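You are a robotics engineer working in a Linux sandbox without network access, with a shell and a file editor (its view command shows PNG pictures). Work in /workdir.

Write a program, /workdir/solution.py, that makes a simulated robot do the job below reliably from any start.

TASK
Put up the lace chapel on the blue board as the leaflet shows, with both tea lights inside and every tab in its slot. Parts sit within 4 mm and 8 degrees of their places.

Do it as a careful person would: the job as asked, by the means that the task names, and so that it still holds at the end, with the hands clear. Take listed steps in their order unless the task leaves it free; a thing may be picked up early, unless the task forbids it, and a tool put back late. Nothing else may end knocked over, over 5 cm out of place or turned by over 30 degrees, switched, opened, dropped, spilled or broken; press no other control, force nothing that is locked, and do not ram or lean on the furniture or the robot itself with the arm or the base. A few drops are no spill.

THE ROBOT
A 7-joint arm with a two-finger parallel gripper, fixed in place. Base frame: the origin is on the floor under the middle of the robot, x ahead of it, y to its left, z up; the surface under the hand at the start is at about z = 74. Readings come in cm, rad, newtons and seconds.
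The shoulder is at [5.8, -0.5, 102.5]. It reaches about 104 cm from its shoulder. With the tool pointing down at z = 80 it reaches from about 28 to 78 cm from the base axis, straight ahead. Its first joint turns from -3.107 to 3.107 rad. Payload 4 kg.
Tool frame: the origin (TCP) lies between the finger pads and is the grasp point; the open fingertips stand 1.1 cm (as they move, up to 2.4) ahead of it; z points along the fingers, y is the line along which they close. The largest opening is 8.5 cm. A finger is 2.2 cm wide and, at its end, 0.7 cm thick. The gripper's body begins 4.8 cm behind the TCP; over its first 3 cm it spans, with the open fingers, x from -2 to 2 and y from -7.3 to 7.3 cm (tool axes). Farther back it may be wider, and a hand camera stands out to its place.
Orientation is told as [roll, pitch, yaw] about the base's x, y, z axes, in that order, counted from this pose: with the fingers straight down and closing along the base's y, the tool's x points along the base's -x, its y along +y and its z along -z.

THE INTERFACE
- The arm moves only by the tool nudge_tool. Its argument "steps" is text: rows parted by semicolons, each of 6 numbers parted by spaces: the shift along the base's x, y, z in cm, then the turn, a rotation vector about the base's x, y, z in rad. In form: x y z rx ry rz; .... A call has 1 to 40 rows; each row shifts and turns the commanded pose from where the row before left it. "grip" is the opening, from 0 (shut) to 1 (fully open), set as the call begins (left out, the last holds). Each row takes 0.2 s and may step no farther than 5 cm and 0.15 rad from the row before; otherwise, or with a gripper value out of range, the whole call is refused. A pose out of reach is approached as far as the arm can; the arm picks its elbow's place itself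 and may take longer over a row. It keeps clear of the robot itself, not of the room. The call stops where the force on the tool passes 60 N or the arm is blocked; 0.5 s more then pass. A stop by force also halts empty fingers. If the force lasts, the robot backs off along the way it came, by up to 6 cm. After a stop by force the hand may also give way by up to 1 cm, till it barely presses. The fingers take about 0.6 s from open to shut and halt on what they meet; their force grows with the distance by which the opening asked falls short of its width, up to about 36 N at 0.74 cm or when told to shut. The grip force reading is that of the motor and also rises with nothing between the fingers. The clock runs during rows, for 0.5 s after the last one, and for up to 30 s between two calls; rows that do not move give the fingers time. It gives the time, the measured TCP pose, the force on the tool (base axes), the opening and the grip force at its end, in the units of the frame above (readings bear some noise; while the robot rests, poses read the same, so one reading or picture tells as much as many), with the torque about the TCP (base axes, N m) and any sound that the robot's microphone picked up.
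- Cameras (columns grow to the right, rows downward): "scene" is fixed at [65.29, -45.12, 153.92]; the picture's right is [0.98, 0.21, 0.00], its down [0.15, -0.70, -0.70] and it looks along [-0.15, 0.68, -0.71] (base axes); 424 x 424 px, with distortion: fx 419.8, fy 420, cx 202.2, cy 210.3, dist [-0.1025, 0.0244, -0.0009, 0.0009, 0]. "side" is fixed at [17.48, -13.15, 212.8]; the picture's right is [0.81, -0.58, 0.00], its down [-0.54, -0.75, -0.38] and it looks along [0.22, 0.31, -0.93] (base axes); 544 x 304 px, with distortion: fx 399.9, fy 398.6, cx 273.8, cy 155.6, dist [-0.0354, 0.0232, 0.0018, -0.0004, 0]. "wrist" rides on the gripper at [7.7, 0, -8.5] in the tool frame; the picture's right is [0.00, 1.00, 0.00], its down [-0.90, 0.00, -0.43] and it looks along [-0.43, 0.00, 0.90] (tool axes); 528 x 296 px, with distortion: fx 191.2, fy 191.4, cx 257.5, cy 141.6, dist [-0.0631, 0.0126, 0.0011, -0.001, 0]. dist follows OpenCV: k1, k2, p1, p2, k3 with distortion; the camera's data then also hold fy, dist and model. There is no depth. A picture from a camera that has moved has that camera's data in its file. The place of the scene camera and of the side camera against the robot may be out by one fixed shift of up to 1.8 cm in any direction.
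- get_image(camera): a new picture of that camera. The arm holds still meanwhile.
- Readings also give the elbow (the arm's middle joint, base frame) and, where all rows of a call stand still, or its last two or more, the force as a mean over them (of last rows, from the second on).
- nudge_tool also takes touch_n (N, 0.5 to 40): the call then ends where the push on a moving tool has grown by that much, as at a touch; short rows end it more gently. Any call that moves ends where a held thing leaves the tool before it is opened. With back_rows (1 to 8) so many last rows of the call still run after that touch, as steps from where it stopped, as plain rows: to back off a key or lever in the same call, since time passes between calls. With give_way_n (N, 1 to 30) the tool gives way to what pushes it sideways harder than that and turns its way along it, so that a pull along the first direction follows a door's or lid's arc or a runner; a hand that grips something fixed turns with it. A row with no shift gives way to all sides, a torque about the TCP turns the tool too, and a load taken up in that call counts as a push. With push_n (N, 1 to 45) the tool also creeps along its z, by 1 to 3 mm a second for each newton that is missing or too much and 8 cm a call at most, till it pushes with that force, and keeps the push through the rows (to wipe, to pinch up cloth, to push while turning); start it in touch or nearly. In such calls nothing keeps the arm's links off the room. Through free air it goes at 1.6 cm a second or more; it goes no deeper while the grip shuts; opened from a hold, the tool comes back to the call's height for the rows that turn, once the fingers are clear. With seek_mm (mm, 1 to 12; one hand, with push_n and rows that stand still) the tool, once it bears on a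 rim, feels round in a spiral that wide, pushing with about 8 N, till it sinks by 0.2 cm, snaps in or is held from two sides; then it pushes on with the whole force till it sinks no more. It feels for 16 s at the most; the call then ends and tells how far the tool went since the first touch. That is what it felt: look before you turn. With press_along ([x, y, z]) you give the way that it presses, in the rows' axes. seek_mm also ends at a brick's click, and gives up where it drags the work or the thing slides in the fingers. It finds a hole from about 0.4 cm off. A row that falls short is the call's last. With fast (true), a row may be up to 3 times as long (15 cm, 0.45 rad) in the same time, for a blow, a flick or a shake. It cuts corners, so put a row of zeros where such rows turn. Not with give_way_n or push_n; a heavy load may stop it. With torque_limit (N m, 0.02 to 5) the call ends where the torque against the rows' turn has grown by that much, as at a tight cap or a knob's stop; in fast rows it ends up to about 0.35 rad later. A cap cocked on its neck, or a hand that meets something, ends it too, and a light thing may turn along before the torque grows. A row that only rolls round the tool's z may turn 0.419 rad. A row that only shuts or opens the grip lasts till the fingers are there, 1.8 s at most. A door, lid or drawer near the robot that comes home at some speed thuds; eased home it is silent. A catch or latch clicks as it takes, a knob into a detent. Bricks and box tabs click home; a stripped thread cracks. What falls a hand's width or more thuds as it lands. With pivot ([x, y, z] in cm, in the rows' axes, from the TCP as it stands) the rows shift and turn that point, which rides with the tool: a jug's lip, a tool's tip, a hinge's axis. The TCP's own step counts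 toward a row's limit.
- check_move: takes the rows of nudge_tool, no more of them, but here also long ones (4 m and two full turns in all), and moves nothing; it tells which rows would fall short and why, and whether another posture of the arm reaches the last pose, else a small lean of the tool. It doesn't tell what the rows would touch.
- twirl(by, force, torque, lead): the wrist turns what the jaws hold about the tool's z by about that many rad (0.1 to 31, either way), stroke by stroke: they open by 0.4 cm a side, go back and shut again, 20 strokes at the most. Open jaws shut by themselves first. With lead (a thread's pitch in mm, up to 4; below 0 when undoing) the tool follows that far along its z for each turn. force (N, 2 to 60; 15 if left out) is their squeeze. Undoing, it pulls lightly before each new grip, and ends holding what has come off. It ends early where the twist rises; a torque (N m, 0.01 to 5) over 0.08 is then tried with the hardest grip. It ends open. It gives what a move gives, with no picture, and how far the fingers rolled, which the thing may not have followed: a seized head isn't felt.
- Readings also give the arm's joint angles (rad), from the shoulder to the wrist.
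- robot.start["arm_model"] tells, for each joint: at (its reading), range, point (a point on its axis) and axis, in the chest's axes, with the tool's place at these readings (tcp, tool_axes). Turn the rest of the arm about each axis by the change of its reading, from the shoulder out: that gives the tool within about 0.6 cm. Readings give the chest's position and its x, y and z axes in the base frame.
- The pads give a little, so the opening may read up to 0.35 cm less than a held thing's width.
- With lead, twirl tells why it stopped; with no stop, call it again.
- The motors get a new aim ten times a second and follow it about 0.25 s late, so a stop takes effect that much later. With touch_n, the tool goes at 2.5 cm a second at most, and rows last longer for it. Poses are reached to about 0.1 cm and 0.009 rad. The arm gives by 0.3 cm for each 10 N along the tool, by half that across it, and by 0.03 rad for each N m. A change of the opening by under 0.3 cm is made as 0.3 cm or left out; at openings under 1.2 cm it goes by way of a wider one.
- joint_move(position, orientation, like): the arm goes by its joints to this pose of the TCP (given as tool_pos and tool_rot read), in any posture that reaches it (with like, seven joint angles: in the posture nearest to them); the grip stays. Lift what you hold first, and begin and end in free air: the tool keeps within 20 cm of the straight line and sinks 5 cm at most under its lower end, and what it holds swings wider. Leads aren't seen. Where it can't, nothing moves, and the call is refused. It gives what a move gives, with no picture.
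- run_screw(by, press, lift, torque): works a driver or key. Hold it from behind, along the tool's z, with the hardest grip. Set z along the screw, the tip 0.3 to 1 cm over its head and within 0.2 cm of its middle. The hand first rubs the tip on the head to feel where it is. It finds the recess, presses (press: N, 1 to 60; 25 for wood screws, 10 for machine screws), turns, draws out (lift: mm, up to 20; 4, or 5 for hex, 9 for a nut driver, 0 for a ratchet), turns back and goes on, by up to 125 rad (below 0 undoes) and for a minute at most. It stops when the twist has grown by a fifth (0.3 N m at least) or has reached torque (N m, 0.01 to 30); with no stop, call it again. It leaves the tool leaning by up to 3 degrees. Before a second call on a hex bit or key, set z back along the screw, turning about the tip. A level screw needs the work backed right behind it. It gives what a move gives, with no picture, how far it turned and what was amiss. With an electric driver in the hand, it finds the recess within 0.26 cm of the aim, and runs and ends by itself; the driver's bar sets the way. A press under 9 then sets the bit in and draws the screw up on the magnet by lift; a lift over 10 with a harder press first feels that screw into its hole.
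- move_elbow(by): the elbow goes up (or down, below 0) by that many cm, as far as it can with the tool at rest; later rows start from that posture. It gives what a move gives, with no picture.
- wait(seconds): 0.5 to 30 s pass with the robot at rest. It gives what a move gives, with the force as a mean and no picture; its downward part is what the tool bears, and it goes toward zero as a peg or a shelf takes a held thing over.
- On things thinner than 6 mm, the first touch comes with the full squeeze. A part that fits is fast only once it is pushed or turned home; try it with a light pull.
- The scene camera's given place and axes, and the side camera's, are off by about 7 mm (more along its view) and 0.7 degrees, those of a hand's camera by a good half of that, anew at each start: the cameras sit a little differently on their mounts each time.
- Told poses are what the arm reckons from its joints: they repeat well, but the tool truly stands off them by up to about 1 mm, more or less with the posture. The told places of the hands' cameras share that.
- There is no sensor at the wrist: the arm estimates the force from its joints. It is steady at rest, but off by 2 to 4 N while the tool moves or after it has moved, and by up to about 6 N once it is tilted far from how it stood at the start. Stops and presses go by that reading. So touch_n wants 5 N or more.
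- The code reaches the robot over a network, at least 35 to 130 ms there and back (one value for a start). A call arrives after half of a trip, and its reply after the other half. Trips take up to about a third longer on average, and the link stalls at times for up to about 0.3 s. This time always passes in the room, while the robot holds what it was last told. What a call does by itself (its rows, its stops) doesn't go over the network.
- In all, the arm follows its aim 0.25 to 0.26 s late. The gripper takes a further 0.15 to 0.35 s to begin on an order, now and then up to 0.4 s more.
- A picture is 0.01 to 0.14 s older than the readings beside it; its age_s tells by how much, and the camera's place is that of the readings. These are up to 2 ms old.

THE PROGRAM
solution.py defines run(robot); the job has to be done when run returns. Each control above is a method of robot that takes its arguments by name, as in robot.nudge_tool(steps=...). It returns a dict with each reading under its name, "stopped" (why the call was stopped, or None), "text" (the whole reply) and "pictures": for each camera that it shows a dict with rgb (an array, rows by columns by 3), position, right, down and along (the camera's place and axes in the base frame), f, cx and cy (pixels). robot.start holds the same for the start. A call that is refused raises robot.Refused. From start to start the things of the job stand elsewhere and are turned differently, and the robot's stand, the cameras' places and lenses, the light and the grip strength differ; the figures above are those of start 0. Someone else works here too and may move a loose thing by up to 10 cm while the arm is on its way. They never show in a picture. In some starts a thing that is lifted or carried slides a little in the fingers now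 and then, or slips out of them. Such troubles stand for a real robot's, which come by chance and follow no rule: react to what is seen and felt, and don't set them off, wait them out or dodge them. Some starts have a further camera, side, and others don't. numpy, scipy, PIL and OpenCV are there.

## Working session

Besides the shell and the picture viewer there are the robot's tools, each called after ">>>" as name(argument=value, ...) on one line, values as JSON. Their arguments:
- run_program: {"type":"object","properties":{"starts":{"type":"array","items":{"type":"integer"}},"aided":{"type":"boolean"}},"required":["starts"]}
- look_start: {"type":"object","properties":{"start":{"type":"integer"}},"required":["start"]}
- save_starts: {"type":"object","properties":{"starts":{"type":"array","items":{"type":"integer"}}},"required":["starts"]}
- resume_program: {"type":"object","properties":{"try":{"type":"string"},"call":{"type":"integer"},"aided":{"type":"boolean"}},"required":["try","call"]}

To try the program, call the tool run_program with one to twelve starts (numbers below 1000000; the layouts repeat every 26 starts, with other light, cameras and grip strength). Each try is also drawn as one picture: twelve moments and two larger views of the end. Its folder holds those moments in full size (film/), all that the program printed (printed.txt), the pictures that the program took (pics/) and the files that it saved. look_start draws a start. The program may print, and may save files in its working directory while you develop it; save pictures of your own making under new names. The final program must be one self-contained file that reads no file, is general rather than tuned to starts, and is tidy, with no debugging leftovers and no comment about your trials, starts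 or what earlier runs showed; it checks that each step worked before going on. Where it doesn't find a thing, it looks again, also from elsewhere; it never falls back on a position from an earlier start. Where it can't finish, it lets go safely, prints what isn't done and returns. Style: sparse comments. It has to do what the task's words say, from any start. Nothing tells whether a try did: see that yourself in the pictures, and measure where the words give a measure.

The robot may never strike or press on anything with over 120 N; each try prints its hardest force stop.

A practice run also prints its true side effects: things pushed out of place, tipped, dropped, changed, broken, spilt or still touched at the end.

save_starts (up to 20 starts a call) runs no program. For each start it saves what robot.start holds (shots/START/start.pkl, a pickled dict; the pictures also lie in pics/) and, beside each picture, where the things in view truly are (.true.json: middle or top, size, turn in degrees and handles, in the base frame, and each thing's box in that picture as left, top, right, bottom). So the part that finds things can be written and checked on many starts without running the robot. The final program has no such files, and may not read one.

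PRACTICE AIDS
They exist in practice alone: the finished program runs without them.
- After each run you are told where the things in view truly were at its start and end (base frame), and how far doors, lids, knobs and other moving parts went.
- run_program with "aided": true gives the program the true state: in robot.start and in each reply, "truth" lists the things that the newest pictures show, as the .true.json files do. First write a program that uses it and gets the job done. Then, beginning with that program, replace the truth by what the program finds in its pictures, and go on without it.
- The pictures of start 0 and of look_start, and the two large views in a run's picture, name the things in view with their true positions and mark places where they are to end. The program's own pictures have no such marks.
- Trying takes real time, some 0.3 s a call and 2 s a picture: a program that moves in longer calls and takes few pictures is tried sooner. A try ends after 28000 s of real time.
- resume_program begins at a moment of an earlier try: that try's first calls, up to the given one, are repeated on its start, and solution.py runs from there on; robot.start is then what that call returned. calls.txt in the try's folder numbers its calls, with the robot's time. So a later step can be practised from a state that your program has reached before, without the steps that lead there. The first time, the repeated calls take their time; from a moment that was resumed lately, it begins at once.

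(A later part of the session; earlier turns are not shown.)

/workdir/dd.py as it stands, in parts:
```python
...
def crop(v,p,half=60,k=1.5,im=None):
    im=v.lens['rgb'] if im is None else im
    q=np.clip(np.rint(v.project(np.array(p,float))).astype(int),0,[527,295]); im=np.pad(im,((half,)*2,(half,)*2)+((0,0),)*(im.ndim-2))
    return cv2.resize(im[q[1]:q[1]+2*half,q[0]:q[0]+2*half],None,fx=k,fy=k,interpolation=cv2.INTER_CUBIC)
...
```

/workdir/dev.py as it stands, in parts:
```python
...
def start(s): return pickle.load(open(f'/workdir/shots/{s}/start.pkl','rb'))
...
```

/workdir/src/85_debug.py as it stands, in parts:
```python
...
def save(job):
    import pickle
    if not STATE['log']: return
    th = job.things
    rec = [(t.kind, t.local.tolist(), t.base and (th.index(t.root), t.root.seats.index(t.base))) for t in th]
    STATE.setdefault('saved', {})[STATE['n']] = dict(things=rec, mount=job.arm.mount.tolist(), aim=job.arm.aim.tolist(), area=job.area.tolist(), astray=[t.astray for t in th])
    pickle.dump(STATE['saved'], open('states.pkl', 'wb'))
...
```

```bash
cd /workdir && sed -n 1521,1821p solution.py
```

```text
        raise Trouble(f'the {thing.kind} is not to be seen')

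    def reach(self, thing, local, above, opening=None):
        """Brings the hand over a pose that rides on a thing, which may be moved meanwhile; gives the way down."""
        for _ in range(4):
            goal = thing.pose @ local
            hover = self.go_over(goal, above, opening)[0]
            self.locate(thing)
            if away(goal, thing.pose @ local) < 1.5:
                if away(hover, self.arm.aim) > 1:
                    hover = self.go_over(thing.pose @ local, above)[0]
                return column(thing.pose @ local, hover[2, 3])[::-1]
            if not self.held:
                break
        raise Trouble(f'the {thing.kind} was moved')

    def pick(self, part, grip):
        arm, root = self.arm, part.root if part.kind in PANELS else part
        down = self.reach(root, inv(root.pose) @ part.pose @ grip.pose, 9, grip.opening)
        hover = HEIGHT[part.kind] - grip.pose[2, 3] + 3.8
        self.descend(down, hover)
        seen = self.sight(root, [arm.look()], (inv(root.pose) @ part.pose)[:3, 3])
        goal = part.pose @ grip.pose
        if away(goal, down[-1]) > 1 or root is part and not seen:
            raise Trouble(f'the {root.kind} was moved')
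        self.seize(part, grip, column(goal, goal[2, 3] + hover)[::-1])

    def seize(self, part, grip, way):
        """Shuts the fingers on a part at the end of the way, and lifts it."""
        arm = self.arm
        arm.follow(way[:1])
        part.astray = True
        blocked = arm.follow(way[1:], touch=8) and away(way[-1], arm.pose) > 0.3
        scooped, openings = not np.allclose(grip.onset, np.eye(4)), closing(part.kind, grip.width)
        for opening in [] if blocked else openings:
            arm.grip(opening)
        if not blocked and scooped:
            way = [shift(gap(way[-1] @ inv(grip.pose), part.pose)[:3] + 1.5 * Z) @ way[-1]]
            arm.follow(way, pace=0.6, free=False)
        least = max(openings[-1] + 0.1, 0.7 * grip.width - 0.1)
        if not least < arm.opening < 1.08 * grip.width + 0.15:
            arm.grip(grip.opening)
            arm.follow(way[:1], pace=1.5)
            raise Trouble(f'the fingers did not get the {part.kind}')
        if part.kind in ('roof', 'spire') and not grip.run:
            self.sight(part, [arm.look()])
        slack = gap(np.eye(4), inv(arm.pose) @ part.pose @ grip.pose @ grip.onset) * (not scooped)
        self.hold = moved(np.eye(4), slack * (1 if part.kind == 'spire' else [1, 0, 1, 0, 1, 0])) @ inv(grip.pose)
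        self.held, self.grip, arm.least_opening = part, grip, least
        self.things.remove(part)
        arm.follow([raised(arm.aim, 2.5)], pace=0.6, free=False)

    def lower(self, goal, point, free, beyond):
        """Lowers the held part till it bears, with care from `free` over the goal on; gives the height that is left."""
        arm = self.arm
        if arm.follow([raised(goal, free)], pace=0.3, touch=5):
            arm.follow([raised(arm.aim, 0.4)])
        return arm.press(goal, point, beyond)

    def insert(self, seat, twist):
        """Puts the held panel's tab into a slot, feeling round for it if need be; tells whether it surely went home."""
        arm, plate = self.arm, seat.base

        def tool(along=0.0, across=0.0, height=0.0):
            return seat.pose @ shift([along, across, height]) @ twist @ inv(self.hold)

        foot, spots, felt = (self.hold @ inv(twist))[:3, 3], offsets(self.grip), []
        aside, slid = 0.35 + abs(np.array(spots)[:, 1]).max(), 0
        self.descend(self.reach(plate, inv(plate.pose) @ tool(0, 0, TAB), 5), 4)
        self.sight(plate, [arm.look()], seat.local[:3, 3])
        arm.follow([tool(0, 0, TAB + 4)])
        left = self.lower(tool(), foot, TAB + 0.45, 0.35)
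        while left > 0.7:
            if not spots:
                raise Trouble(f'the {seat.kind} does not go into its slot')
            if len(felt) % 6 == 0:
                # The deck beside the slot tells how far the panel has slid in the fingers.
                arm.follow([raised(arm.aim, TAB + 0.7)], pace=0.5, free=False)
                self.sight(plate, [arm.look()], seat.local[:3, 3])
                arm.follow([tool(0, aside, left + TAB + 0.4)])
                excess = arm.press(tool(0, aside, TAB), foot, 1.0)
                self.hold, slid = inv(tool(0, 0, excess)) @ seat.pose @ twist, slid + excess
            along, across = spots.pop(0)
            arm.follow([raised(arm.aim, tool(0, 0, TAB + 0.3)[2, 3] - arm.aim[2, 3])], pace=0.5, free=False)
            arm.follow([tool(along, across, TAB + 0.45)], free=False)
            left = arm.press(tool(along, across), foot)
            felt.append((left, across))
            if len(felt) == 5 and slid > 0.2:
                # A panel that slides may also turn, which takes its tab along the slot.
                spots = [(side * far, min(felt)[1]) for far in np.arange(0.2, 0.9, 0.12) for side in (1, -1)] + spots
        return left < 0.25 or not felt

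    def set_down(self, place, twist):
        arm, plate = self.arm, place.base
        if plate:
            self.descend(self.reach(plate, place.local @ twist @ inv(self.hold), 6), 3)
            self.sight(plate, [arm.look()], place.local[:3, 3])
        else:
            self.descend(self.go_over(place.pose @ twist @ inv(self.hold), 6), 3)
        goal = place.pose @ twist @ inv(self.hold)
        arm.follow([raised(goal, 3)])
        self.lower(goal, self.hold[:3, 3], *((1.3, 0.2) if self.held.kind in PANELS else (0.7, 1.5)))

    def let_go(self, pose):
        """Opens the fingers and draws them clear; the part is taken to be at this pose."""
        arm, part, grip = self.arm, self.held, self.grip
        part.base, part.local, self.held, arm.least_opening = None, pose, None, 0
        self.things.append(part)
        with suppress(Trouble):
            arm.follow([raised(arm.aim, max(0, arm.pose[2, 3] - arm.aim[2, 3]))], free=False)
        with suppress(Trouble):
            arm.grip(loosened(grip.width, grip.opening))
            if part.kind == 'roof' and 0.2 < pose[2, 2] < 0.6:
                # The loose fingers tip a roof that stands on one eave over its balance.
                arm.follow([shift(-2.5 * pose[:3, 2]) @ arm.aim], pace=0.5, free=False)
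            clear = arm.aim @ shift(-grip.run * Z)
            arm.follow(column(clear, clear[2, 3] + 6 - grip.run), pace=1.5)

    def put(self, place, twist):
        """Takes the held part to a place; it counts as seated there once that has been felt or seen."""
        part = self.held
        sure = (self.insert if place.kind in PANELS else self.set_down)(place, twist)
        self.let_go(place.pose @ twist)
        if self.grip.run:
            return
        if part.kind not in PANELS:
            views = [self.arm.look()]
            self.sight(self.board, views, place.local[:3, 3])
            sure = self.sight(part, views)
        part.astray = not (sure and self.settle(part))

    def settle(self, part):
        """Notes the seat that a part is in, if any; tells whether it stands as the usual grasps expect it."""
        kind, T = part.kind, part.pose
        for seat in free_seats(self.things, [kind]):
            twist, error = seat_error(seat, T)
            if norm(error[:3]) < 0.3 and norm(error[3:]) < (0.05 if kind in PANELS else 0.09):
                part.base, part.local = seat, twist if kind in PANELS else inv(seat.pose) @ T
                return True
        if kind in PANELS or T[2, 2] < 0.95 or abs(T[2, 3] - TABLE) > 0.3:
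            return False
        part.local = flat(*T[:2, 3], np.arctan2(T[1, 0], T[0, 0]), TABLE)
        return True

    def search_for(self, part):
        """Finds a part anew, however it may lie; a faint sighting counts once other views bear it out."""
        kind, views, sightings = part.kind, [], []
        part.base, part.local = None, part.pose
        others = [thing for thing in self.things if thing is not part]
        start = centre = carry(part.pose, middle(kind))
        for distance, stations in zip((26, 31, 23, 28, 34), OVERVIEWS * 3):
            views = views[-8:] + self.look_at(centre, 8, distance) or self.look_round(stations)
            for thing in others:
                if not thing.base and thing.kind in (*PLATES, 'roof', 'spire') and away(thing.pose, shift(centre)) < 25:
                    self.sight(thing, views, support=5)
            score, T = find_fallen(views, self.first_views, kind, others, centre, 18, [part.pose] + sightings)
            if score > 1.1 or score > 0.7 and any(apart(kind, T, other) < 1 for other in sightings):
                part.local = grounded(kind, T, others)
                if norm((carry(T, middle(kind)) - centre)[:2]) < 8:
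                    return
            elif score <= 0.7:
                T, views = find_fallen(self.look_round(stations), self.first_views, kind, others, start, 50)[1], []
            sightings += [T] * bool(views)
            centre = carry(T, middle(kind))
        raise Trouble(f'the {kind} is not to be found')

    def bare_spot(self):
        """The roomiest place on the table that is in easy reach."""
        grid = np.array([(x, y, TABLE) for x in range(0, 90, 2) for y in range(-80, 80, 2)])
        room = np.minimum(KDTree(clouds(self.things)[:, :2]).query(grid[:, :2])[0], -outside(self.area, grid[:, :2]))
        ease = room.clip(None, 9) - 0.15 * abs(norm((grid - SHOULDER)[:, :2], axis=1) - 50)
        return shift(grid[ease.argmax()])

    def rests(self, kind, things):
        """Where a part can be left, each place with the cost of ending there."""
        rests = [(seat, 0 if seat.base is self.board else 4) for seat in free_seats(self.things, [kind])]
        if kind in PANELS:
            return rests + [(place, np.inf) for place in overhangs(kind, things)]
        spot = self.bare_spot()
        for tilt, value in TABLE_RESTS[kind]:
            T = raised(turn(tilt * X), -carry(turn(tilt * X), cloud(kind))[:, 2].min())
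            rests += [(Thing('table', spot @ turn(yaw * Z) @ T), value) for yaw in np.arange(8) * PI / 4]
        return rests

    def slide(self, part, stroke):
        arm = self.arm
        self.descend(self.go_over(stroke[0], 5, 0), 3)
        if lies_flat(part):
            height = self.lower(stroke[0], tip_length(0) * Z, 0.8, 0.5)
            if height < 1:
                arm.follow([raised(T, height - 0.15) for T in stroke], pace=0.5, touch=12, free=False)
        elif not arm.follow(stroke[:1], touch=6) or away(stroke[0], arm.pose) < 0.3:
            arm.follow(stroke[1:], touch=6)
        arm.follow(column(arm.aim, arm.aim[2, 3] + 5), pace=1.5)

    def rescue(self, part, shunned, limit):
        """Takes a stray part one move nearer to a seat, unless that costs more than the limit."""
        self.search_for(part)
        part.astray = not self.settle(part)
        if not part.astray:
            return True
        others = [thing for thing in self.things if thing is not part]
        grip, place, twist = plan_rescue(part, self.rests(part.kind, others), others, shunned)
        cost, *stroke = plan_slide(part, others, self.area, shunned) if grip.cost > 50 else [np.inf]
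        if min(grip.cost, cost + 25) > limit:
            return False
        if cost + 25 < grip.cost:
            shunned.append(stroke[-1])
            self.slide(part, stroke)
            return True
        shunned.append(part.pose @ grip.pose)
        goal = part.pose @ grip.pose @ grip.onset
        way = [goal @ shift(-grip.run * Z), goal]
        self.descend(self.go_over(way[0], 3, grip.opening), 0)
        self.seize(part, grip, way)
        self.put(place, twist)
        return True

    def give_up_load(self, dropped):
        """Empties the hand after a mishap: a part that is still held goes back to where it was taken."""
        arm, part = self.arm, self.held
        if not dropped:
            with suppress(Trouble):
                goal = part.pose @ inv(self.hold)
                self.descend(self.go_over(goal, 6), 4)
                self.lower(goal, self.hold[:3, 3], TAB + 0.45, 0.35)
        T = arm.pose @ self.hold
        self.let_go(raised(T, min(0, TABLE + DECK - carry(T, hull(part.kind))[:, 2].min())))

    def transfer(self, parts, limit):
        """Takes one of the parts from where it stands ready to the board, unless that costs more than the limit
        or would hem in a stray part."""
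        litter = clouds([thing for thing in self.things if thing.astray])
        seats = [seat for seat in free_seats(self.things, {part.kind for part in parts})
                 if seat.base is self.board and (norm((litter - seat.pose[:3, 3])[:, :2], axis=1) > 7).all()]
        if not seats:
            return False
        part, grip, seat, twist = plan(parts, seats, [thing for thing in self.things if thing not in parts])
        if grip.cost > limit:
            return False
        self.pick(part, grip)
        self.put(seat, twist)
        return True

    def complete(self, kinds):
        """Does one step of the leaflet: stray parts first, easy moves before cramped ones."""
        shunned, mishaps = [], 0
        for _ in range(50):
            strays = [thing for thing in self.things if thing.astray]
            ready = [thing for thing in self.things
                     if thing.kind in kinds and thing.root is not self.board and not thing.astray]
            if not strays and not ready:
                return
            try:
                if not any(any(self.rescue(part, shunned, limit) for part in strays)
                           or ready and self.transfer(ready, limit - 25 if strays else np.inf) for limit in (60, 150)):
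                    break
            except Trouble as trouble:
                if self.held:
                    self.give_up_load(isinstance(trouble, Dropped))
                mishaps += 1
                if mishaps == 10:
                    raise
        raise Trouble(f'the hand cannot get the {(strays + ready)[0].kind} to its place')

    def review(self):
        """Looks whether the roof and the spire, which only rest on the walls, are still in their places."""
        views = self.look_at(carry(self.board.pose, 7 * Z), 4, 30)
        self.sight(self.board, views)
        for part in [thing for thing in self.things if thing.kind in ('roof', 'spire')]:
            seen = self.sight(part, views)
            part.base, part.local = None, part.pose
            part.astray = not (seen and self.settle(part))

    def build(self):
        for kinds in STEPS:
            self.complete(kinds)
        self.review()
        self.complete(HEIGHT)

    def finish(self):
        """Empties the hand, takes it clear and tells what is not done."""
        with suppress(Trouble, self.arm.robot.Refused):
            if self.held:
                self.give_up_load(False)
            self.arm.follow(column(self.arm.aim, TABLE + 34))
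        done = [thing.kind for thing in self.things if thing.root is self.board and not thing.astray]
        left = Counter(kind for kind, *_ in SEATS['board']) - Counter(done)
        missing = ', '.join(f'{count} x {kind}' for kind, count in left.items())
        print(f'Not in place: {missing}' if missing else 'The chapel is up.')


def run(robot):
    job = Job(robot)
    try:
        job.survey()
        job.build()
    except (Trouble, robot.Refused) as trouble:
        print('Stopped:', trouble)
    job.finish()
```

>>> run_program(starts=[544,545,546,547,548,549,550,551,552,553,554,555])

```text
start 544: the program ran to its end; ended at 904 s after 677 calls; force stops 0; side effects: none; picture: runs/042_start544/film.png
truly, at the start (base frame, cm): blue slotted board middle [46.0, -10.3, 75.1], turned -6.0 degrees; lace fence middle [28.1, 10.5, 76.8], turned -95.0 degrees; lace fence middle [31.9, 10.2, 76.8], turned -95.0 degrees; lace fence middle [35.7, 9.9, 76.8], turned -95.0 degrees; lace fence middle [39.5, 9.6, 76.8], turned -95.0 degrees; tall lace wall middle [43.4, 9.3, 81.1], turned -95.0 degrees; tall lace wall middle [47.2, 9.0, 81.1], turned -95.0 degrees; tall lace wall middle [51.0, 8.7, 81.1], turned -95.0 degrees; tall lace wall middle [54.8, 8.4, 81.1], turned -95.0 degrees; lace fir middle [42.2, -36.1, 79.2], turned -98.0 degrees; lace fir middle [46.0, -36.7, 79.2], turned -98.0 degrees; lace fir middle [49.7, -37.2, 79.2], turned -98.0 degrees; long lace wall middle [53.5, -37.7, 77.9], turned -98.0 degrees; long lace wall middle [57.3, -38.2, 77.9], turned -98.0 degrees; lace gable middle [61.0, -38.8, 79.9], turned -98.0 degrees; lace gable middle [64.8, -39.3, 79.9], turned -98.0 degrees
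truly, at the end (base frame, cm): blue slotted board middle [46.0, -10.3, 75.1], turned -6.0 degrees; lace fence middle [39.8, -15.9, 76.8], turned 174.0 degrees; lace fence middle [51.0, -17.1, 76.8], turned 174.0 degrees; lace fence middle [57.4, -17.7, 76.8], turned 174.0 degrees; lace fence middle [33.5, -15.3, 76.8], turned 174.0 degrees; tall lace wall middle [39.2, -9.4, 81.1], turned 174.0 degrees; tall lace wall middle [36.9, -6.5, 81.1], turned 84.0 degrees; tall lace wall middle [39.9, -4.1, 81.1], turned 174.0 degrees; tall lace wall middle [42.2, -7.1, 81.1], turned 84.0 degrees; lace fir middle [33.2, -4.5, 79.2], turned 174.0 degrees; lace fir middle [59.9, -6.2, 79.2], turned -6.0 degrees; lace fir middle [59.4, -12.2, 79.2], turned -6.0 degrees; long lace wall middle [49.9, -11.5, 77.9], turned -6.0 degrees; long lace wall middle [50.6, -4.4, 77.9], turned -6.0 degrees; lace gable middle [55.7, -8.5, 79.9], turned -96.0 degrees; lace gable middle [44.7, -7.3, 79.9], turned 84.0 degrees
The chapel is up.

start 545: the program ran to its end; ended at 953 s after 674 calls; force stops 0; side effects: none; picture: runs/042_start545/film.png
truly, at the start (base frame, cm): blue slotted board middle [60.0, 23.2, 75.1], turned -125.0 degrees; lace fence middle [35.1, 29.7, 76.8], turned -45.0 degrees; lace fence middle [37.8, 32.4, 76.8], turned -45.0 degrees; lace fence middle [40.5, 35.0, 76.8], turned -45.0 degrees; lace fence middle [43.2, 37.7, 76.8], turned -45.0 degrees; tall lace wall middle [46.0, 40.5, 81.1], turned -45.0 degrees; tall lace wall middle [48.7, 43.2, 81.1], turned -45.0 degrees; tall lace wall middle [51.4, 45.8, 81.1], turned -45.0 degrees; tall lace wall middle [54.1, 48.5, 81.1], turned -45.0 degrees; lace fir middle [67.2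, -6.2, 79.2], turned -44.0 degrees; lace fir middle [69.8, -3.4, 79.2], turned -44.0 degrees; lace fir middle [72.5, -0.7, 79.2], turned -44.0 degrees; long lace wall middle [75.1, 2.1, 77.9], turned -44.0 degrees; long lace wall middle [77.7, 4.8, 77.9], turned -44.0 degrees; lace gable middle [80.4, 7.5, 79.9], turned -44.0 degrees; lace gable middle [83.0, 10.3, 79.9], turned -44.0 degrees
truly, at the end (base frame, cm): blue slotted board middle [60.0, 23.2, 75.1], turned -125.0 degrees; lace fence middle [58.1, 31.3, 76.8], turned 55.0 degrees; lace fence middle [61.7, 36.5, 76.8], turned -125.0 degrees; lace fence middle [51.7, 22.2, 76.8], turned -125.0 degrees; lace fence middle [48.0, 16.8, 76.8], turned -125.0 degrees; tall lace wall middle [68.4, 25.6, 81.1], turned -125.0 degrees; tall lace wall middle [64.6, 24.9, 81.1], turned 145.0 degrees; tall lace wall middle [63.9, 28.7, 81.1], turned -125.0 degrees; tall lace wall middle [67.7, 29.4, 81.1], turned 145.0 degrees; lace fir middle [71.3, 31.6, 79.2], turned -125.0 degrees; lace fir middle [56.8, 9.0, 79.2], turned 55.0 degrees; lace fir middle [51.9, 12.4, 79.2], turned 55.0 degrees; long lace wall middle [63.0, 16.3, 77.9], turned 55.0 degrees; long lace wall middle [57.1, 20.4, 77.9], turned 55.0 degrees; lace gable middle [63.1, 22.9, 79.9], turned -35.0 degrees; lace gable middle [56.9, 13.9, 79.9], turned 145.0 degrees
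The chapel is up.

start 546: the program ran to its end; ended at 851 s after 619 calls; force stops 0; side effects: none; picture: runs/042_start546/film.png
truly, at the start (base frame, cm): blue slotted board middle [55.3, 22.1, 75.1], turned -136.0 degrees; lace fence middle [28.5, 31.1, 76.8], turned -41.0 degrees; lace fence middle [31.0, 34.0, 76.8], turned -41.0 degrees; lace fence middle [33.4, 36.9, 76.8], turned -41.0 degrees; lace fence middle [35.9, 39.7, 76.8], turned -41.0 degrees; tall lace wall middle [38.5, 42.7, 81.1], turned -41.0 degrees; tall lace wall middle [41.0, 45.6, 81.1], turned -41.0 degrees; tall lace wall middle [43.5, 48.4, 81.1], turned -41.0 degrees; tall lace wall middle [46.0, 51.3, 81.1], turned -41.0 degrees; lace fir middle [69.6, -2.6, 79.2], turned -20.0 degrees; lace fir middle [70.9, 1.0, 79.2], turned -20.0 degrees; lace fir middle [72.2, 4.5, 79.2], turned -20.0 degrees; long lace wall middle [73.5, 8.1, 77.9], turned -20.0 degrees; long lace wall middle [74.7, 11.7, 77.9], turned -20.0 degrees; lace gable middle [76.0, 15.3, 79.9], turned -20.0 degrees; lace gable middle [77.3, 18.9, 79.9], turned -20.0 degrees
truly, at the end (base frame, cm): blue slotted board middle [55.4, 22.1, 75.1], turned -136.0 degrees; lace fence middle [59.7, 35.0, 76.8], turned -136.0 degrees; lace fence middle [47.1, 22.7, 76.8], turned -136.0 degrees; lace fence middle [42.4, 18.3, 76.8], turned -136.0 degrees; lace fence middle [55.1, 30.5, 76.8], turned -136.0 degrees; tall lace wall middle [60.3, 23.0, 81.1], turned 134.0 degrees; tall lace wall middle [60.4, 26.8, 81.1], turned -136.0 degrees; tall lace wall middle [64.2, 26.7, 81.1], turned 134.0 degrees; tall lace wall middle [64.1, 22.9, 81.1], turned -136.0 degrees; lace fir middle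 [68.1, 28.2, 79.2], turned 44.0 degrees; lace fir middle [49.6, 8.9, 79.2], turned 44.0 degrees; lace fir middle [45.4, 13.2, 79.2], turned 44.0 degrees; long lace wall middle [57.0, 14.8, 77.9], turned 44.0 degrees; long lace wall middle [52.0, 20.0, 77.9], turned 44.0 degrees; lace gable middle [50.5, 13.6, 79.9], turned -46.0 degrees; lace gable middle [58.5, 21.3, 79.9], turned -46.0 degrees
The chapel is up.

start 547: the program ran to its end; ended at 867 s after 600 calls; force stops 0; side effects: none; picture: runs/042_start547/film.png
truly, at the start (base frame, cm): blue slotted board middle [48.0, -20.2, 75.1], turned -105.0 degrees; lace fence middle [35.5, 3.4, 76.8], turned -90.0 degrees; lace fence middle [39.3, 3.4, 76.8], turned -90.0 degrees; lace fence middle [43.1, 3.4, 76.8], turned -90.0 degrees; lace fence middle [46.9, 3.4, 76.8], turned -90.0 degrees; tall lace wall middle [50.8, 3.4, 81.1], turned -90.0 degrees; tall lace wall middle [54.6, 3.4, 81.1], turned -90.0 degrees; tall lace wall middle [58.4, 3.4, 81.1], turned -90.0 degrees; tall lace wall middle [62.2, 3.4, 81.1], turned -90.0 degrees; lace fir middle [28.2, -48.5, 79.2], turned -87.0 degrees; lace fir middle [32.0, -48.3, 79.2], turned -87.0 degrees; lace fir middle [35.8, -48.1, 79.2], turned -87.0 degrees; long lace wall middle [39.6, -47.8, 77.9], turned -87.0 degrees; long lace wall middle [43.4, -47.6, 77.9], turned -87.0 degrees; lace gable middle [47.2, -47.4, 79.9], turned -87.0 degrees; lace gable middle [51.0, -47.2, 79.9], turned -87.0 degrees
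truly, at the end (base frame, cm): blue slotted board middle [48.0, -20.2, 75.1], turned -104.0 degrees; lace fence middle [45.0, -7.0, 76.8], turned -105.0 degrees; lace fence middle [43.4, -13.2, 76.8], turned 76.0 degrees; lace fence middle [40.6, -24.0, 76.8], turned 76.0 degrees; lace fence middle [39.0, -30.2, 76.8], turned 76.0 degrees; tall lace wall middle [51.7, -16.9, 81.1], turned 165.0 degrees; tall lace wall middle [49.8, -13.6, 81.1], turned 75.0 degrees; tall lace wall middle [53.0, -11.6, 81.1], turned 165.0 degrees; tall lace wall middle [55.0, -14.9, 81.1], turned 76.0 degrees; lace fir middle [49.9, -34.6, 79.2], turned -104.0 degrees; lace fir middle [44.1, -33.0, 79.2], turned -104.0 degrees; lace fir middle [55.7, -8.3, 79.2], turned 76.0 degrees; long lace wall middle [46.2, -23.7, 77.9], turned -104.0 degrees; long lace wall middle [53.2, -25.5, 77.9], turned -104.0 degrees; lace gable middle [48.4, -30.0, 79.9], turned -14.0 degrees; lace gable middle [51.1, -19.3, 79.9], turned -14.0 degrees
The chapel is up.

start 548: the program ran to its end; ended at 1027 s after 694 calls; force stops 0; side effects: none; picture: runs/042_start548/film.png
truly, at the start (base frame, cm): blue slotted board middle [61.3, 10.5, 75.1], turned -123.0 degrees; lace fence middle [30.3, 21.8, 76.8], turned -45.0 degrees; lace fence middle [33.0, 24.5, 76.8], turned -45.0 degrees; lace fence middle [35.7, 27.2, 76.8], turned -45.0 degrees; lace fence middle [38.4, 29.9, 76.8], turned -45.0 degrees; tall lace wall middle [41.2, 32.7, 81.1], turned -45.0 degrees; tall lace wall middle [43.9, 35.4, 81.1], turned -45.0 degrees; tall lace wall middle [46.5, 38.1, 81.1], turned -45.0 degrees; tall lace wall middle [49.2, 40.7, 81.1], turned -45.0 degrees; lace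 fir middle [65.6, -16.3, 79.2], turned -50.0 degrees; lace fir middle [68.5, -13.8, 79.2], turned -50.0 degrees; lace fir middle [71.4, -11.4, 79.2], turned -50.0 degrees; long lace wall middle [74.3, -8.9, 77.9], turned -50.0 degrees; long lace wall middle [77.2, -6.5, 77.9], turned -50.0 degrees; lace gable middle [80.1, -4.0, 79.9], turned -50.0 degrees; lace gable middle [83.0, -1.6, 79.9], turned -50.0 degrees
truly, at the end (base frame, cm): blue slotted board middle [61.2, 10.6, 75.1], turned -123.0 degrees; lace fence middle [59.1, 18.7, 76.8], turned -123.0 degrees; lace fence middle [62.5, 24.0, 76.8], turned 57.0 degrees; lace fence middle [53.0, 9.3, 76.8], turned -123.0 degrees; lace fence middle [49.5, 3.9, 76.8], turned 57.0 degrees; tall lace wall middle [65.8, 12.5, 81.1], turned -33.0 degrees; tall lace wall middle [65.0, 16.3, 81.1], turned 57.0 degrees; tall lace wall middle [68.7, 17.1, 81.1], turned -33.0 degrees; tall lace wall middle [69.5, 13.3, 81.1], turned 57.0 degrees; lace fir middle [58.5, -3.7, 79.2], turned 57.0 degrees; lace fir middle [53.5, -0.4, 79.2], turned 57.0 degrees; lace fir middle [72.3, 19.4, 79.2], turned 57.0 degrees; long lace wall middle [58.4, 7.7, 77.9], turned 57.0 degrees; long lace wall middle [64.5, 3.8, 77.9], turned 57.0 degrees; lace gable middle [58.5, 1.2, 79.9], turned -33.0 degrees; lace gable middle [64.4, 10.4, 79.9], turned -33.0 degrees
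The chapel is up.

start 549: the program ran to its end; ended at 840 s after 626 calls; force stops 0; side effects: none; picture: runs/042_start549/film.png
truly, at the start (base frame, cm): blue slotted board middle [49.2, 28.7, 75.1], turned -65.0 degrees; lace fence middle [24.2, 39.3, 76.8], turned -45.0 degrees; lace fence middle [26.9, 42.0, 76.8], turned -45.0 degrees; lace fence middle [29.6, 44.7, 76.8], turned -45.0 degrees; lace fence middle [32.3, 47.4, 76.8], turned -45.0 degrees; tall lace wall middle [35.1, 50.1, 81.1], turned -45.0 degrees; tall lace wall middle [37.8, 52.8, 81.1], turned -45.0 degrees; tall lace wall middle [40.5, 55.5, 81.1], turned -45.0 degrees; tall lace wall middle [43.2, 58.2, 81.1], turned -45.0 degrees; lace fir middle [61.8, 4.4, 79.2], turned -48.0 degrees; lace fir middle [64.6, 7.0, 79.2], turned -48.0 degrees; lace fir middle [67.4, 9.5, 79.2], turned -48.0 degrees; long lace wall middle [70.2, 12.1, 77.9], turned -48.0 degrees; long lace wall middle [73.0, 14.7, 77.9], turned -48.0 degrees; lace gable middle [75.9, 17.2, 79.9], turned -48.0 degrees; lace gable middle [78.7, 19.8, 79.9], turned -48.0 degrees
truly, at the end (base frame, cm): blue slotted board middle [49.2, 28.7, 75.1], turned -65.0 degrees; lace fence middle [38.5, 37.0, 76.8], turned -65.0 degrees; lace fence middle [41.2, 31.2, 76.8], turned 115.0 degrees; lace fence middle [45.9, 21.0, 76.8], turned -65.0 degrees; lace fence middle [48.6, 15.3, 76.8], turned 115.0 degrees; tall lace wall middle [50.1, 33.6, 81.1], turned -155.0 degrees; tall lace wall middle [46.4, 34.9, 81.1], turned -65.0 degrees; tall lace wall middle [47.8, 38.4, 81.1], turned -155.0 degrees; tall lace wall middle [51.3, 37.2, 81.1], turned -66.0 degrees; lace fir middle [47.7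, 42.8, 79.2], turned 115.0 degrees; lace fir middle [54.4, 16.3, 79.2], turned -65.0 degrees; lace fir middle [59.8, 18.8, 79.2], turned -65.0 degrees; long lace wall middle [50.1, 24.8, 77.9], turned 115.0 degrees; long lace wall middle [56.7, 27.8, 77.9], turned 115.0 degrees; lace gable middle [55.6, 21.3, 79.9], turned 25.0 degrees; lace gable middle [51.0, 31.4, 79.9], turned 25.0 degrees
The chapel is up.

start 550: the program ran to its end; ended at 997 s after 669 calls; force stops 0; side effects: none; picture: runs/042_start550/film.png
truly, at the start (base frame, cm): blue slotted board middle [49.7, -22.7, 75.1], turned 177.0 degrees; lace fence middle [32.1, -5.9, 76.8], turned -83.0 degrees; lace fence middle [35.9, -5.5, 76.8], turned -83.0 degrees; lace fence middle [39.7, -5.0, 76.8], turned -83.0 degrees; lace fence middle [43.4, -4.5, 76.8], turned -83.0 degrees; tall lace wall middle [47.3, -4.0, 81.1], turned -83.0 degrees; tall lace wall middle [51.1, -3.5, 81.1], turned -83.0 degrees; tall lace wall middle [54.9, -3.1, 81.1], turned -83.0 degrees; tall lace wall middle [58.6, -2.6, 81.1], turned -83.0 degrees; lace fir middle [35.6, -58.9, 79.2], turned -70.0 degrees; lace fir middle [39.2, -57.6, 79.2], turned -70.0 degrees; lace fir middle [42.7, -56.3, 79.2], turned -70.0 degrees; long lace wall middle [46.3, -55.0, 77.9], turned -70.0 degrees; long lace wall middle [49.9, -53.6, 77.9], turned -70.0 degrees; lace gable middle [53.4, -52.3, 79.9], turned -70.0 degrees; lace gable middle [57.0, -51.0, 79.9], turned -70.0 degrees
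truly, at the end (base frame, cm): blue slotted board middle [49.7, -22.7, 75.1], turned 177.0 degrees; lace fence middle [55.6, -16.8, 76.8], turned -3.0 degrees; lace fence middle [44.5, -16.2, 76.8], turned -4.0 degrees; lace fence middle [38.1, -15.8, 76.8], turned -3.0 degrees; lace fence middle [62.0, -17.1, 76.8], turned -3.0 degrees; tall lace wall middle [53.7, -25.6, 81.1], turned -93.0 degrees; tall lace wall middle [56.5, -23.1, 81.1], turned -4.0 degrees; tall lace wall middle [59.0, -26.0, 81.1], turned -93.0 degrees; tall lace wall middle [56.2, -28.5, 81.1], turned -3.0 degrees; lace fir middle [62.8, -27.9, 79.2], turned -3.0 degrees; lace fir middle [36.0, -27.4, 79.2], turned -3.0 degrees; lace fir middle [36.3, -21.4, 79.2], turned -3.0 degrees; long lace wall middle [45.4, -28.8, 77.9], turned -3.0 degrees; long lace wall middle [45.8, -21.6, 77.9], turned -3.0 degrees; lace gable middle [40.0, -24.9, 79.9], turned -93.0 degrees; lace gable middle [51.1, -25.6, 79.9], turned -93.0 degrees
The chapel is up.

start 551: the program ran to its end; ended at 1050 s after 710 calls; force stops 0; side effects: none; picture: runs/042_start551/film.png
truly, at the start (base frame, cm): blue slotted board middle [47.4, 28.0, 75.1], turned -40.0 degrees; lace fence middle [18.6, 31.8, 76.8], turned -47.0 degrees; lace fence middle [21.4, 34.4, 76.8], turned -47.0 degrees; lace fence middle [24.2, 37.0, 76.8], turned -47.0 degrees; lace fence middle [26.9, 39.6, 76.8], turned -47.0 degrees; tall lace wall middle [29.8, 42.3, 81.1], turned -47.0 degrees; tall lace wall middle [32.6, 44.9, 81.1], turned -47.0 degrees; tall lace wall middle [35.3, 47.5, 81.1], turned -47.0 degrees; tall lace wall middle [38.1, 50.1, 81.1], turned -47.0 degrees; lace fir middle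 [60.0, -4.7, 79.2], turned -33.0 degrees; lace fir middle [62.1, -1.5, 79.2], turned -33.0 degrees; lace fir middle [64.2, 1.7, 79.2], turned -33.0 degrees; long lace wall middle [66.2, 4.8, 77.9], turned -33.0 degrees; long lace wall middle [68.3, 8.0, 77.9], turned -33.0 degrees; lace gable middle [70.4, 11.2, 79.9], turned -33.0 degrees; lace gable middle [72.5, 14.4, 79.9], turned -33.0 degrees
truly, at the end (base frame, cm): blue slotted board middle [47.4, 28.0, 75.1], turned -40.0 degrees; lace fence middle [34.2, 31.1, 76.8], turned -40.0 degrees; lace fence middle [47.7, 19.6, 76.8], turned 140.0 degrees; lace fence middle [39.2, 26.9, 76.8], turned 139.0 degrees; lace fence middle [52.6, 15.5, 76.8], turned -40.0 degrees; tall lace wall middle [42.3, 32.5, 81.1], turned 139.0 degrees; tall lace wall middle [41.9, 36.3, 81.1], turned -130.0 degrees; tall lace wall middle [46.0, 32.9, 81.1], turned -130.0 degrees; tall lace wall middle [45.8, 36.6, 81.1], turned 140.0 degrees; lace fir middle [61.2, 23.5, 79.2], turned -40.0 degrees; lace fir middle [57.3, 19.0, 79.2], turned -40.0 degrees; lace fir middle [40.1, 40.1, 79.2], turned 139.0 degrees; long lace wall middle [49.8, 24.9, 77.9], turned -40.0 degrees; long lace wall middle [54.5, 30.4, 77.9], turned -40.0 degrees; lace gable middle [56.4, 24.1, 79.9], turned 50.0 degrees; lace gable middle [48.0, 31.2, 79.9], turned 50.0 degrees
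The chapel is up.

start 552: the program ran to its end; ended at 963 s after 690 calls; force stops 0; side effects: none; picture: runs/042_start552/film.png
truly, at the start (base frame, cm): blue slotted board middle [45.5, 25.8, 75.1], turned 134.0 degrees; lace fence middle [22.3, 36.8, 76.8], turned -45.0 degrees; lace fence middle [25.0, 39.5, 76.8], turned -45.0 degrees; lace fence middle [27.7, 42.2, 76.8], turned -45.0 degrees; lace fence middle [30.4, 44.9, 76.8], turned -45.0 degrees; tall lace wall middle [33.1, 47.7, 81.1], turned -45.0 degrees; tall lace wall middle [35.8, 50.3, 81.1], turned -45.0 degrees; tall lace wall middle [38.5, 53.0, 81.1], turned -45.0 degrees; tall lace wall middle [41.2, 55.7, 81.1], turned -45.0 degrees; lace fir middle [61.7, 4.4, 79.2], turned -38.0 degrees; lace fir middle [64.0, 7.4, 79.2], turned -38.0 degrees; lace fir middle [66.4, 10.4, 79.2], turned -38.0 degrees; long lace wall middle [68.7, 13.4, 77.9], turned -38.0 degrees; long lace wall middle [71.0, 16.4, 77.9], turned -38.0 degrees; lace gable middle [73.4, 19.4, 79.9], turned -38.0 degrees; lace gable middle [75.7, 22.4, 79.9], turned -38.0 degrees
truly, at the end (base frame, cm): blue slotted board middle [45.1, 25.7, 75.1], turned 134.0 degrees; lace fence middle [57.9, 21.5, 76.8], turned 134.0 degrees; lace fence middle [53.5, 26.0, 76.8], turned -45.0 degrees; lace fence middle [45.6, 34.0, 76.8], turned 134.0 degrees; lace fence middle [41.2, 38.6, 76.8], turned -46.0 degrees; tall lace wall middle [46.0, 20.8, 81.1], turned -136.0 degrees; tall lace wall middle [49.7, 20.7, 81.1], turned 134.0 degrees; tall lace wall middle [49.8, 16.9, 81.1], turned -136.0 degrees; tall lace wall middle [45.9, 17.0, 81.1], turned 134.0 degrees; lace fir middle [31.8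, 31.4, 79.2], turned 134.0 degrees; lace fir middle [51.3, 13.0, 79.2], turned -46.0 degrees; lace fir middle [36.1, 35.6, 79.2], turned 134.0 degrees; long lace wall middle [37.9, 24.0, 77.9], turned -46.0 degrees; long lace wall middle [43.0, 29.0, 77.9], turned -46.0 degrees; lace gable middle [36.6, 30.4, 79.9], turned 44.0 degrees; lace gable middle [44.3, 22.6, 79.9], turned 44.0 degrees
The chapel is up.

start 553: the program ran to its end; ended at 1012 s after 654 calls; force stops 0; side effects: none; picture: runs/042_start553/film.png
truly, at the start (base frame, cm): blue slotted board middle [45.7, 26.4, 75.1], turned -40.0 degrees; lace fence middle [18.8, 32.9, 76.8], turned -45.0 degrees; lace fence middle [21.4, 35.6, 76.8], turned -45.0 degrees; lace fence middle [24.1, 38.3, 76.8], turned -45.0 degrees; lace fence middle [26.8, 41.0, 76.8], turned -45.0 degrees; tall lace wall middle [29.5, 43.8, 81.1], turned -45.0 degrees; tall lace wall middle [32.2, 46.5, 81.1], turned -45.0 degrees; tall lace wall middle [34.9, 49.2, 81.1], turned -45.0 degrees; tall lace wall middle [37.5, 51.9, 81.1], turned -45.0 degrees; lace fir middle [58.0, 2.8, 79.2], turned -53.0 degrees; lace fir middle [61.1, 5.1, 79.2], turned -53.0 degrees; lace fir middle [64.1, 7.4, 79.2], turned -53.0 degrees; long lace wall middle [67.2, 9.6, 77.9], turned -53.0 degrees; long lace wall middle [70.2, 11.9, 77.9], turned -53.0 degrees; lace gable middle [73.3, 14.2, 79.9], turned -53.0 degrees; lace gable middle [76.3, 16.4, 79.9], turned -53.0 degrees
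truly, at the end (base frame, cm): blue slotted board middle [45.7, 26.4, 75.1], turned -40.0 degrees; lace fence middle [32.5, 29.2, 76.8], turned -40.0 degrees; lace fence middle [37.5, 25.1, 76.8], turned 140.0 degrees; lace fence middle [51.0, 14.0, 76.8], turned 140.0 degrees; lace fence middle [46.1, 18.0, 76.8], turned 140.0 degrees; tall lace wall middle [44.3, 31.2, 81.1], turned -130.0 degrees; tall lace wall middle [40.5, 30.8, 81.1], turned 140.0 degrees; tall lace wall middle [40.2, 34.6, 81.1], turned -130.0 degrees; tall lace wall middle [44.0, 34.9, 81.1], turned 141.0 degrees; lace fir middle [38.3, 38.3, 79.2], turned 140.0 degrees; lace fir middle [55.7, 17.5, 79.2], turned -40.0 degrees; lace fir middle [59.6, 22.1, 79.2], turned -40.0 degrees; long lace wall middle [48.2, 23.3, 77.9], turned -40.0 degrees; long lace wall middle [52.8, 28.9, 77.9], turned -40.0 degrees; lace gable middle [54.8, 22.6, 79.9], turned 51.0 degrees; lace gable middle [46.3, 29.5, 79.9], turned 51.0 degrees
The chapel is up.

start 554: the program ran to its end; ended at 835 s after 621 calls; force stops 0; side effects: none; picture: runs/042_start554/film.png
truly, at the start (base frame, cm): blue slotted board middle [39.2, -24.0, 75.1], turned -105.0 degrees; lace fence middle [31.0, 0.3, 76.8], turned -87.0 degrees; lace fence middle [34.8, 0.5, 76.8], turned -87.0 degrees; lace fence middle [38.6, 0.7, 76.8], turned -87.0 degrees; lace fence middle [42.4, 0.9, 76.8], turned -87.0 degrees; tall lace wall middle [46.3, 1.1, 81.1], turned -87.0 degrees; tall lace wall middle [50.1, 1.3, 81.1], turned -87.0 degrees; tall lace wall middle [53.9, 1.5, 81.1], turned -87.0 degrees; tall lace wall middle [57.7, 1.7, 81.1], turned -87.0 degrees; lace fir middle [34.4,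 -50.4, 79.2], turned -87.0 degrees; lace fir middle [38.2, -50.2, 79.2], turned -87.0 degrees; lace fir middle [42.0, -50.0, 79.2], turned -87.0 degrees; long lace wall middle [45.8, -49.9, 77.9], turned -87.0 degrees; long lace wall middle [49.6, -49.7, 77.9], turned -87.0 degrees; lace gable middle [53.4, -49.5, 79.9], turned -87.0 degrees; lace gable middle [57.2, -49.3, 79.9], turned -87.0 degrees
truly, at the end (base frame, cm): blue slotted board middle [39.3, -24.0, 75.1], turned -105.0 degrees; lace fence middle [34.7, -17.0, 76.8], turned 75.0 degrees; lace fence middle [36.4, -10.8, 76.8], turned 75.0 degrees; lace fence middle [30.1, -34.0, 76.8], turned -105.0 degrees; lace fence middle [31.8, -27.8, 76.8], turned -105.0 degrees; tall lace wall middle [41.1, -17.5, 81.1], turned -106.0 degrees; tall lace wall middle [43.0, -20.7, 81.1], turned -15.0 degrees; tall lace wall middle [44.5, -15.6, 81.1], turned -15.0 degrees; tall lace wall middle [46.3, -18.8, 81.1], turned -105.0 degrees; lace fir middle [41.1, -38.3, 79.2], turned -105.0 degrees; lace fir middle [47.1, -12.3, 79.2], turned 75.0 degrees; lace fir middle [35.3, -36.8, 79.2], turned -105.0 degrees; long lace wall middle [44.4, -29.4, 77.9], turned -105.0 degrees; long lace wall middle [37.5, -27.5, 77.9], turned -105.0 degrees; lace gable middle [39.5, -33.8, 79.9], turned -15.0 degrees; lace gable middle [42.4, -23.2, 79.9], turned -15.0 degrees
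The chapel is up.

start 555: the program ran to its end; ended at 812 s after 567 calls; force stops 0; side effects: none; picture: runs/042_start555/film.png
truly, at the start (base frame, cm): blue slotted board middle [43.4, -23.8, 75.1], turned 176.0 degrees; lace fence middle [38.0, -6.7, 76.8], turned -83.0 degrees; lace fence middle [41.8, -6.2, 76.8], turned -83.0 degrees; lace fence middle [45.6, -5.8, 76.8], turned -83.0 degrees; lace fence middle [49.3, -5.3, 76.8], turned -83.0 degrees; tall lace wall middle [53.2, -4.9, 81.1], turned -83.0 degrees; tall lace wall middle [57.0, -4.4, 81.1], turned -83.0 degrees; tall lace wall middle [60.8, -4.0, 81.1], turned -83.0 degrees; tall lace wall middle [64.6, -3.5, 81.1], turned -83.0 degrees; lace fir middle [33.8, -51.5, 79.2], turned -102.0 degrees; lace fir middle [37.5, -52.2, 79.2], turned -102.0 degrees; lace fir middle [41.2, -53.0, 79.2], turned -102.0 degrees; long lace wall middle [45.0, -53.8, 77.9], turned -102.0 degrees; long lace wall middle [48.7, -54.6, 77.9], turned -102.0 degrees; lace gable middle [52.4, -55.3, 79.9], turned -102.0 degrees; lace gable middle [56.1, -56.1, 79.9], turned -102.0 degrees
truly, at the end (base frame, cm): blue slotted board middle [43.3, -23.8, 75.1], turned 176.0 degrees; lace fence middle [49.4, -18.0, 76.8], turned 176.0 degrees; lace fence middle [38.2, -17.3, 76.8], turned -4.0 degrees; lace fence middle [31.7, -16.8, 76.8], turned -4.0 degrees; lace fence middle [55.8, -18.5, 76.8], turned -4.0 degrees; tall lace wall middle [47.2, -26.8, 81.1], turned -94.0 degrees; tall lace wall middle [50.1, -24.4, 81.1], turned -4.0 degrees; tall lace wall middle [52.6, -27.3, 81.1], turned -94.0 degrees; tall lace wall middle [49.7, -29.8, 81.1], turned -4.0 degrees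; lace fir middle [29.6, -28.4, 79.2], turned -4.0 degrees; lace fir middle [56.4, -29.2, 79.2], turned -4.0 degrees; lace fir middle [30.0, -22.4, 79.2], turned -4.0 degrees; long lace wall middle [39.0, -30.0, 77.9], turned -4.0 degrees; long lace wall middle [39.5, -22.8, 77.9], turned -4.0 degrees; lace gable middle [44.8, -26.8, 79.9], turned -94.0 degrees; lace gable middle [33.8, -26.0, 79.9], turned 86.0 degrees
The chapel is up.
```

```bash
cd /workdir && cp solution.py keep/final_042.py; ls runs/042_start544 runs/042_start544/film; ls runs/042_start544/pics | wc -l; ls runs/042_start544/pics | tail -4; head -c 900 runs/042_start544/calls.txt; echo; tail -n 5 runs/042_start544/calls.txt | cut -c1-300; for r in runs/042_*; do echo $r $(grep -ci "left the tool" $r/calls.txt) $(grep -ci "thud" $r/calls.txt) $(grep -c get_image $r/calls.txt); done
```

```text
runs/042_start544:
calls.txt
film
film.png
pics
printed.txt
solution.py

runs/042_start544/film:
00_0s.png
01_44s.png
02_76s.png
03_117s.png
04_167s.png
05_214s.png
06_299s.png
07_371s.png
08_512s.png
09_711s.png
10_793s.png
11_904s.png
232
725_wrist.json
725_wrist.png
728_wrist.json
728_wrist.png
1 2.4 s nudge_tool
2 10.1 s joint_move
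3 10.2 s get_image
4 13.1 s joint_move
5 13.2 s get_image
6 16.8 s joint_move
7 16.8 s get_image
8 19.3 s joint_move
9 19.3 s get_image
10 22.3 s joint_move
11 22.3 s get_image
12 24.9 s joint_move
13 24.9 s get_image
14 32.9 s nudge_tool
15 33.7 s move_elbow
16 33.8 s get_image
17 38.4 s nudge_tool
18 40.1 s move_elbow
19 40.1 s get_image
20 42.7 s nudge_tool
21 42.8 s get_image
22 44.4 s nudge_tool
23 44.4 s get_image
24 46.0 s nudge_tool
25 46.0 s get_image
26 47.6 s nudge_tool
27 47.6 s get_image
28 49.3 s nudge_tool
29 49.4 s get_image
30 52.1 s nudge_tool
31 53.7 s move_elbow
32 53.7 s get_image
33 65.5 s nudge_tool
34 65.6 s get_image
35 68.4 s nudge_tool
36 68.5 s get_image
37 71.3 s nudge_tool
38 71.3 s get_image
39 76.3 s nudge_tool
40 76.3 s get_image
41 84.3 s nudge_tool
42 84.3 s get_image
43 87.1 s nudge_tool
44 87.2 s get_image
45 90.
672 894.9 s get_image
673 899.5 s nudge_tool
674 901.5 s move_elbow
675 901.6 s get_image
676 904.2 s nudge_tool
runs/042_start544 0 0 113
runs/042_start545 0 0 136
runs/042_start546 0 0 110
runs/042_start547 0 0 121
runs/042_start548 0 0 136
runs/042_start549 0 0 111
runs/042_start550 0 0 137
runs/042_start551 0 0 136
runs/042_start552 0 0 112
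runs/042_start553 0 0 130
runs/042_start554 0 0 113
runs/042_start555 0 0 108
```

```bash
cd /workdir && cat > fv.py <<'E'
import sys, glob, numpy as np
from PIL import Image, ImageDraw
runs = sorted(glob.glob(sys.argv[1]))[int(sys.argv[2]):int(sys.argv[3])]
W,H=400,224
im = Image.new('RGB',(4*W,len(runs)*H))
for j,r in enumerate(runs):
    ps = sorted(glob.glob(r+'/pics/*_wrist.png'), key=lambda p:int(p.split('/')[-1].split('_')[0]))[-4:]
    for i,p in enumerate(ps):
        a = Image.open(p).convert('RGB').crop((64,0,464,224))
        ImageDraw.Draw(a).text((3,3), r[-3:], fill='yellow')
        im.paste(a,(i*W,j*H))
im.save(sys.argv[4])
E
rm -f v/a.png v/b.png; python3 fv.py 'runs/042_*' 0 6 v/a.png; python3 fv.py 'runs/042_*' 6 12 v/b.png
python3 - <<'E'
import glob,re
for r in sorted(glob.glob('/workdir/runs/042_*')):
    L=[l.split() for l in open(r+'/calls.txt')]
    L=[l for l in L if l[3]!='move_elbow']
    s=''.join({'nudge_tool':'n','get_image':'I','joint_move':'J'}[l[3]] for l in L)
    print(r[-3:], [(L[m.start()][0],L[m.start()][1],m.group().count('I')) for m in re.finditer(r'(nI){6,}',s)], s.count('J'))
E
```

```text
544 [('14', '32.9', 16)] 6
545 [('14', '31.4', 16), ('407', '572.7', 8), ('448', '649.7', 10), ('608', '856.0', 10)] 6
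546 [('14', '33.1', 16)] 6
547 [('14', '34.3', 16), ('359', '514.2', 10)] 6
548 [('14', '32.2', 16), ('500', '694.2', 8), ('542', '775.1', 8), ('586', '860.1', 10)] 6
549 [('14', '30.4', 16)] 6
550 [('14', '34.3', 16), ('225', '325.4', 8), ('266', '397.5', 10), ('321', '491.0', 10)] 6
551 [('14', '29.9', 16), ('515', '718.4', 8), ('557', '797.6', 8), ('603', '884.7', 10)] 6
552 [('14', '31.3', 16)] 6
553 [('14', '32.6', 16), ('378', '559.5', 10), ('432', '656.7', 10)] 6
554 [('14', '32.9', 16)] 6
555 [('14', '34.2', 16)] 6
```

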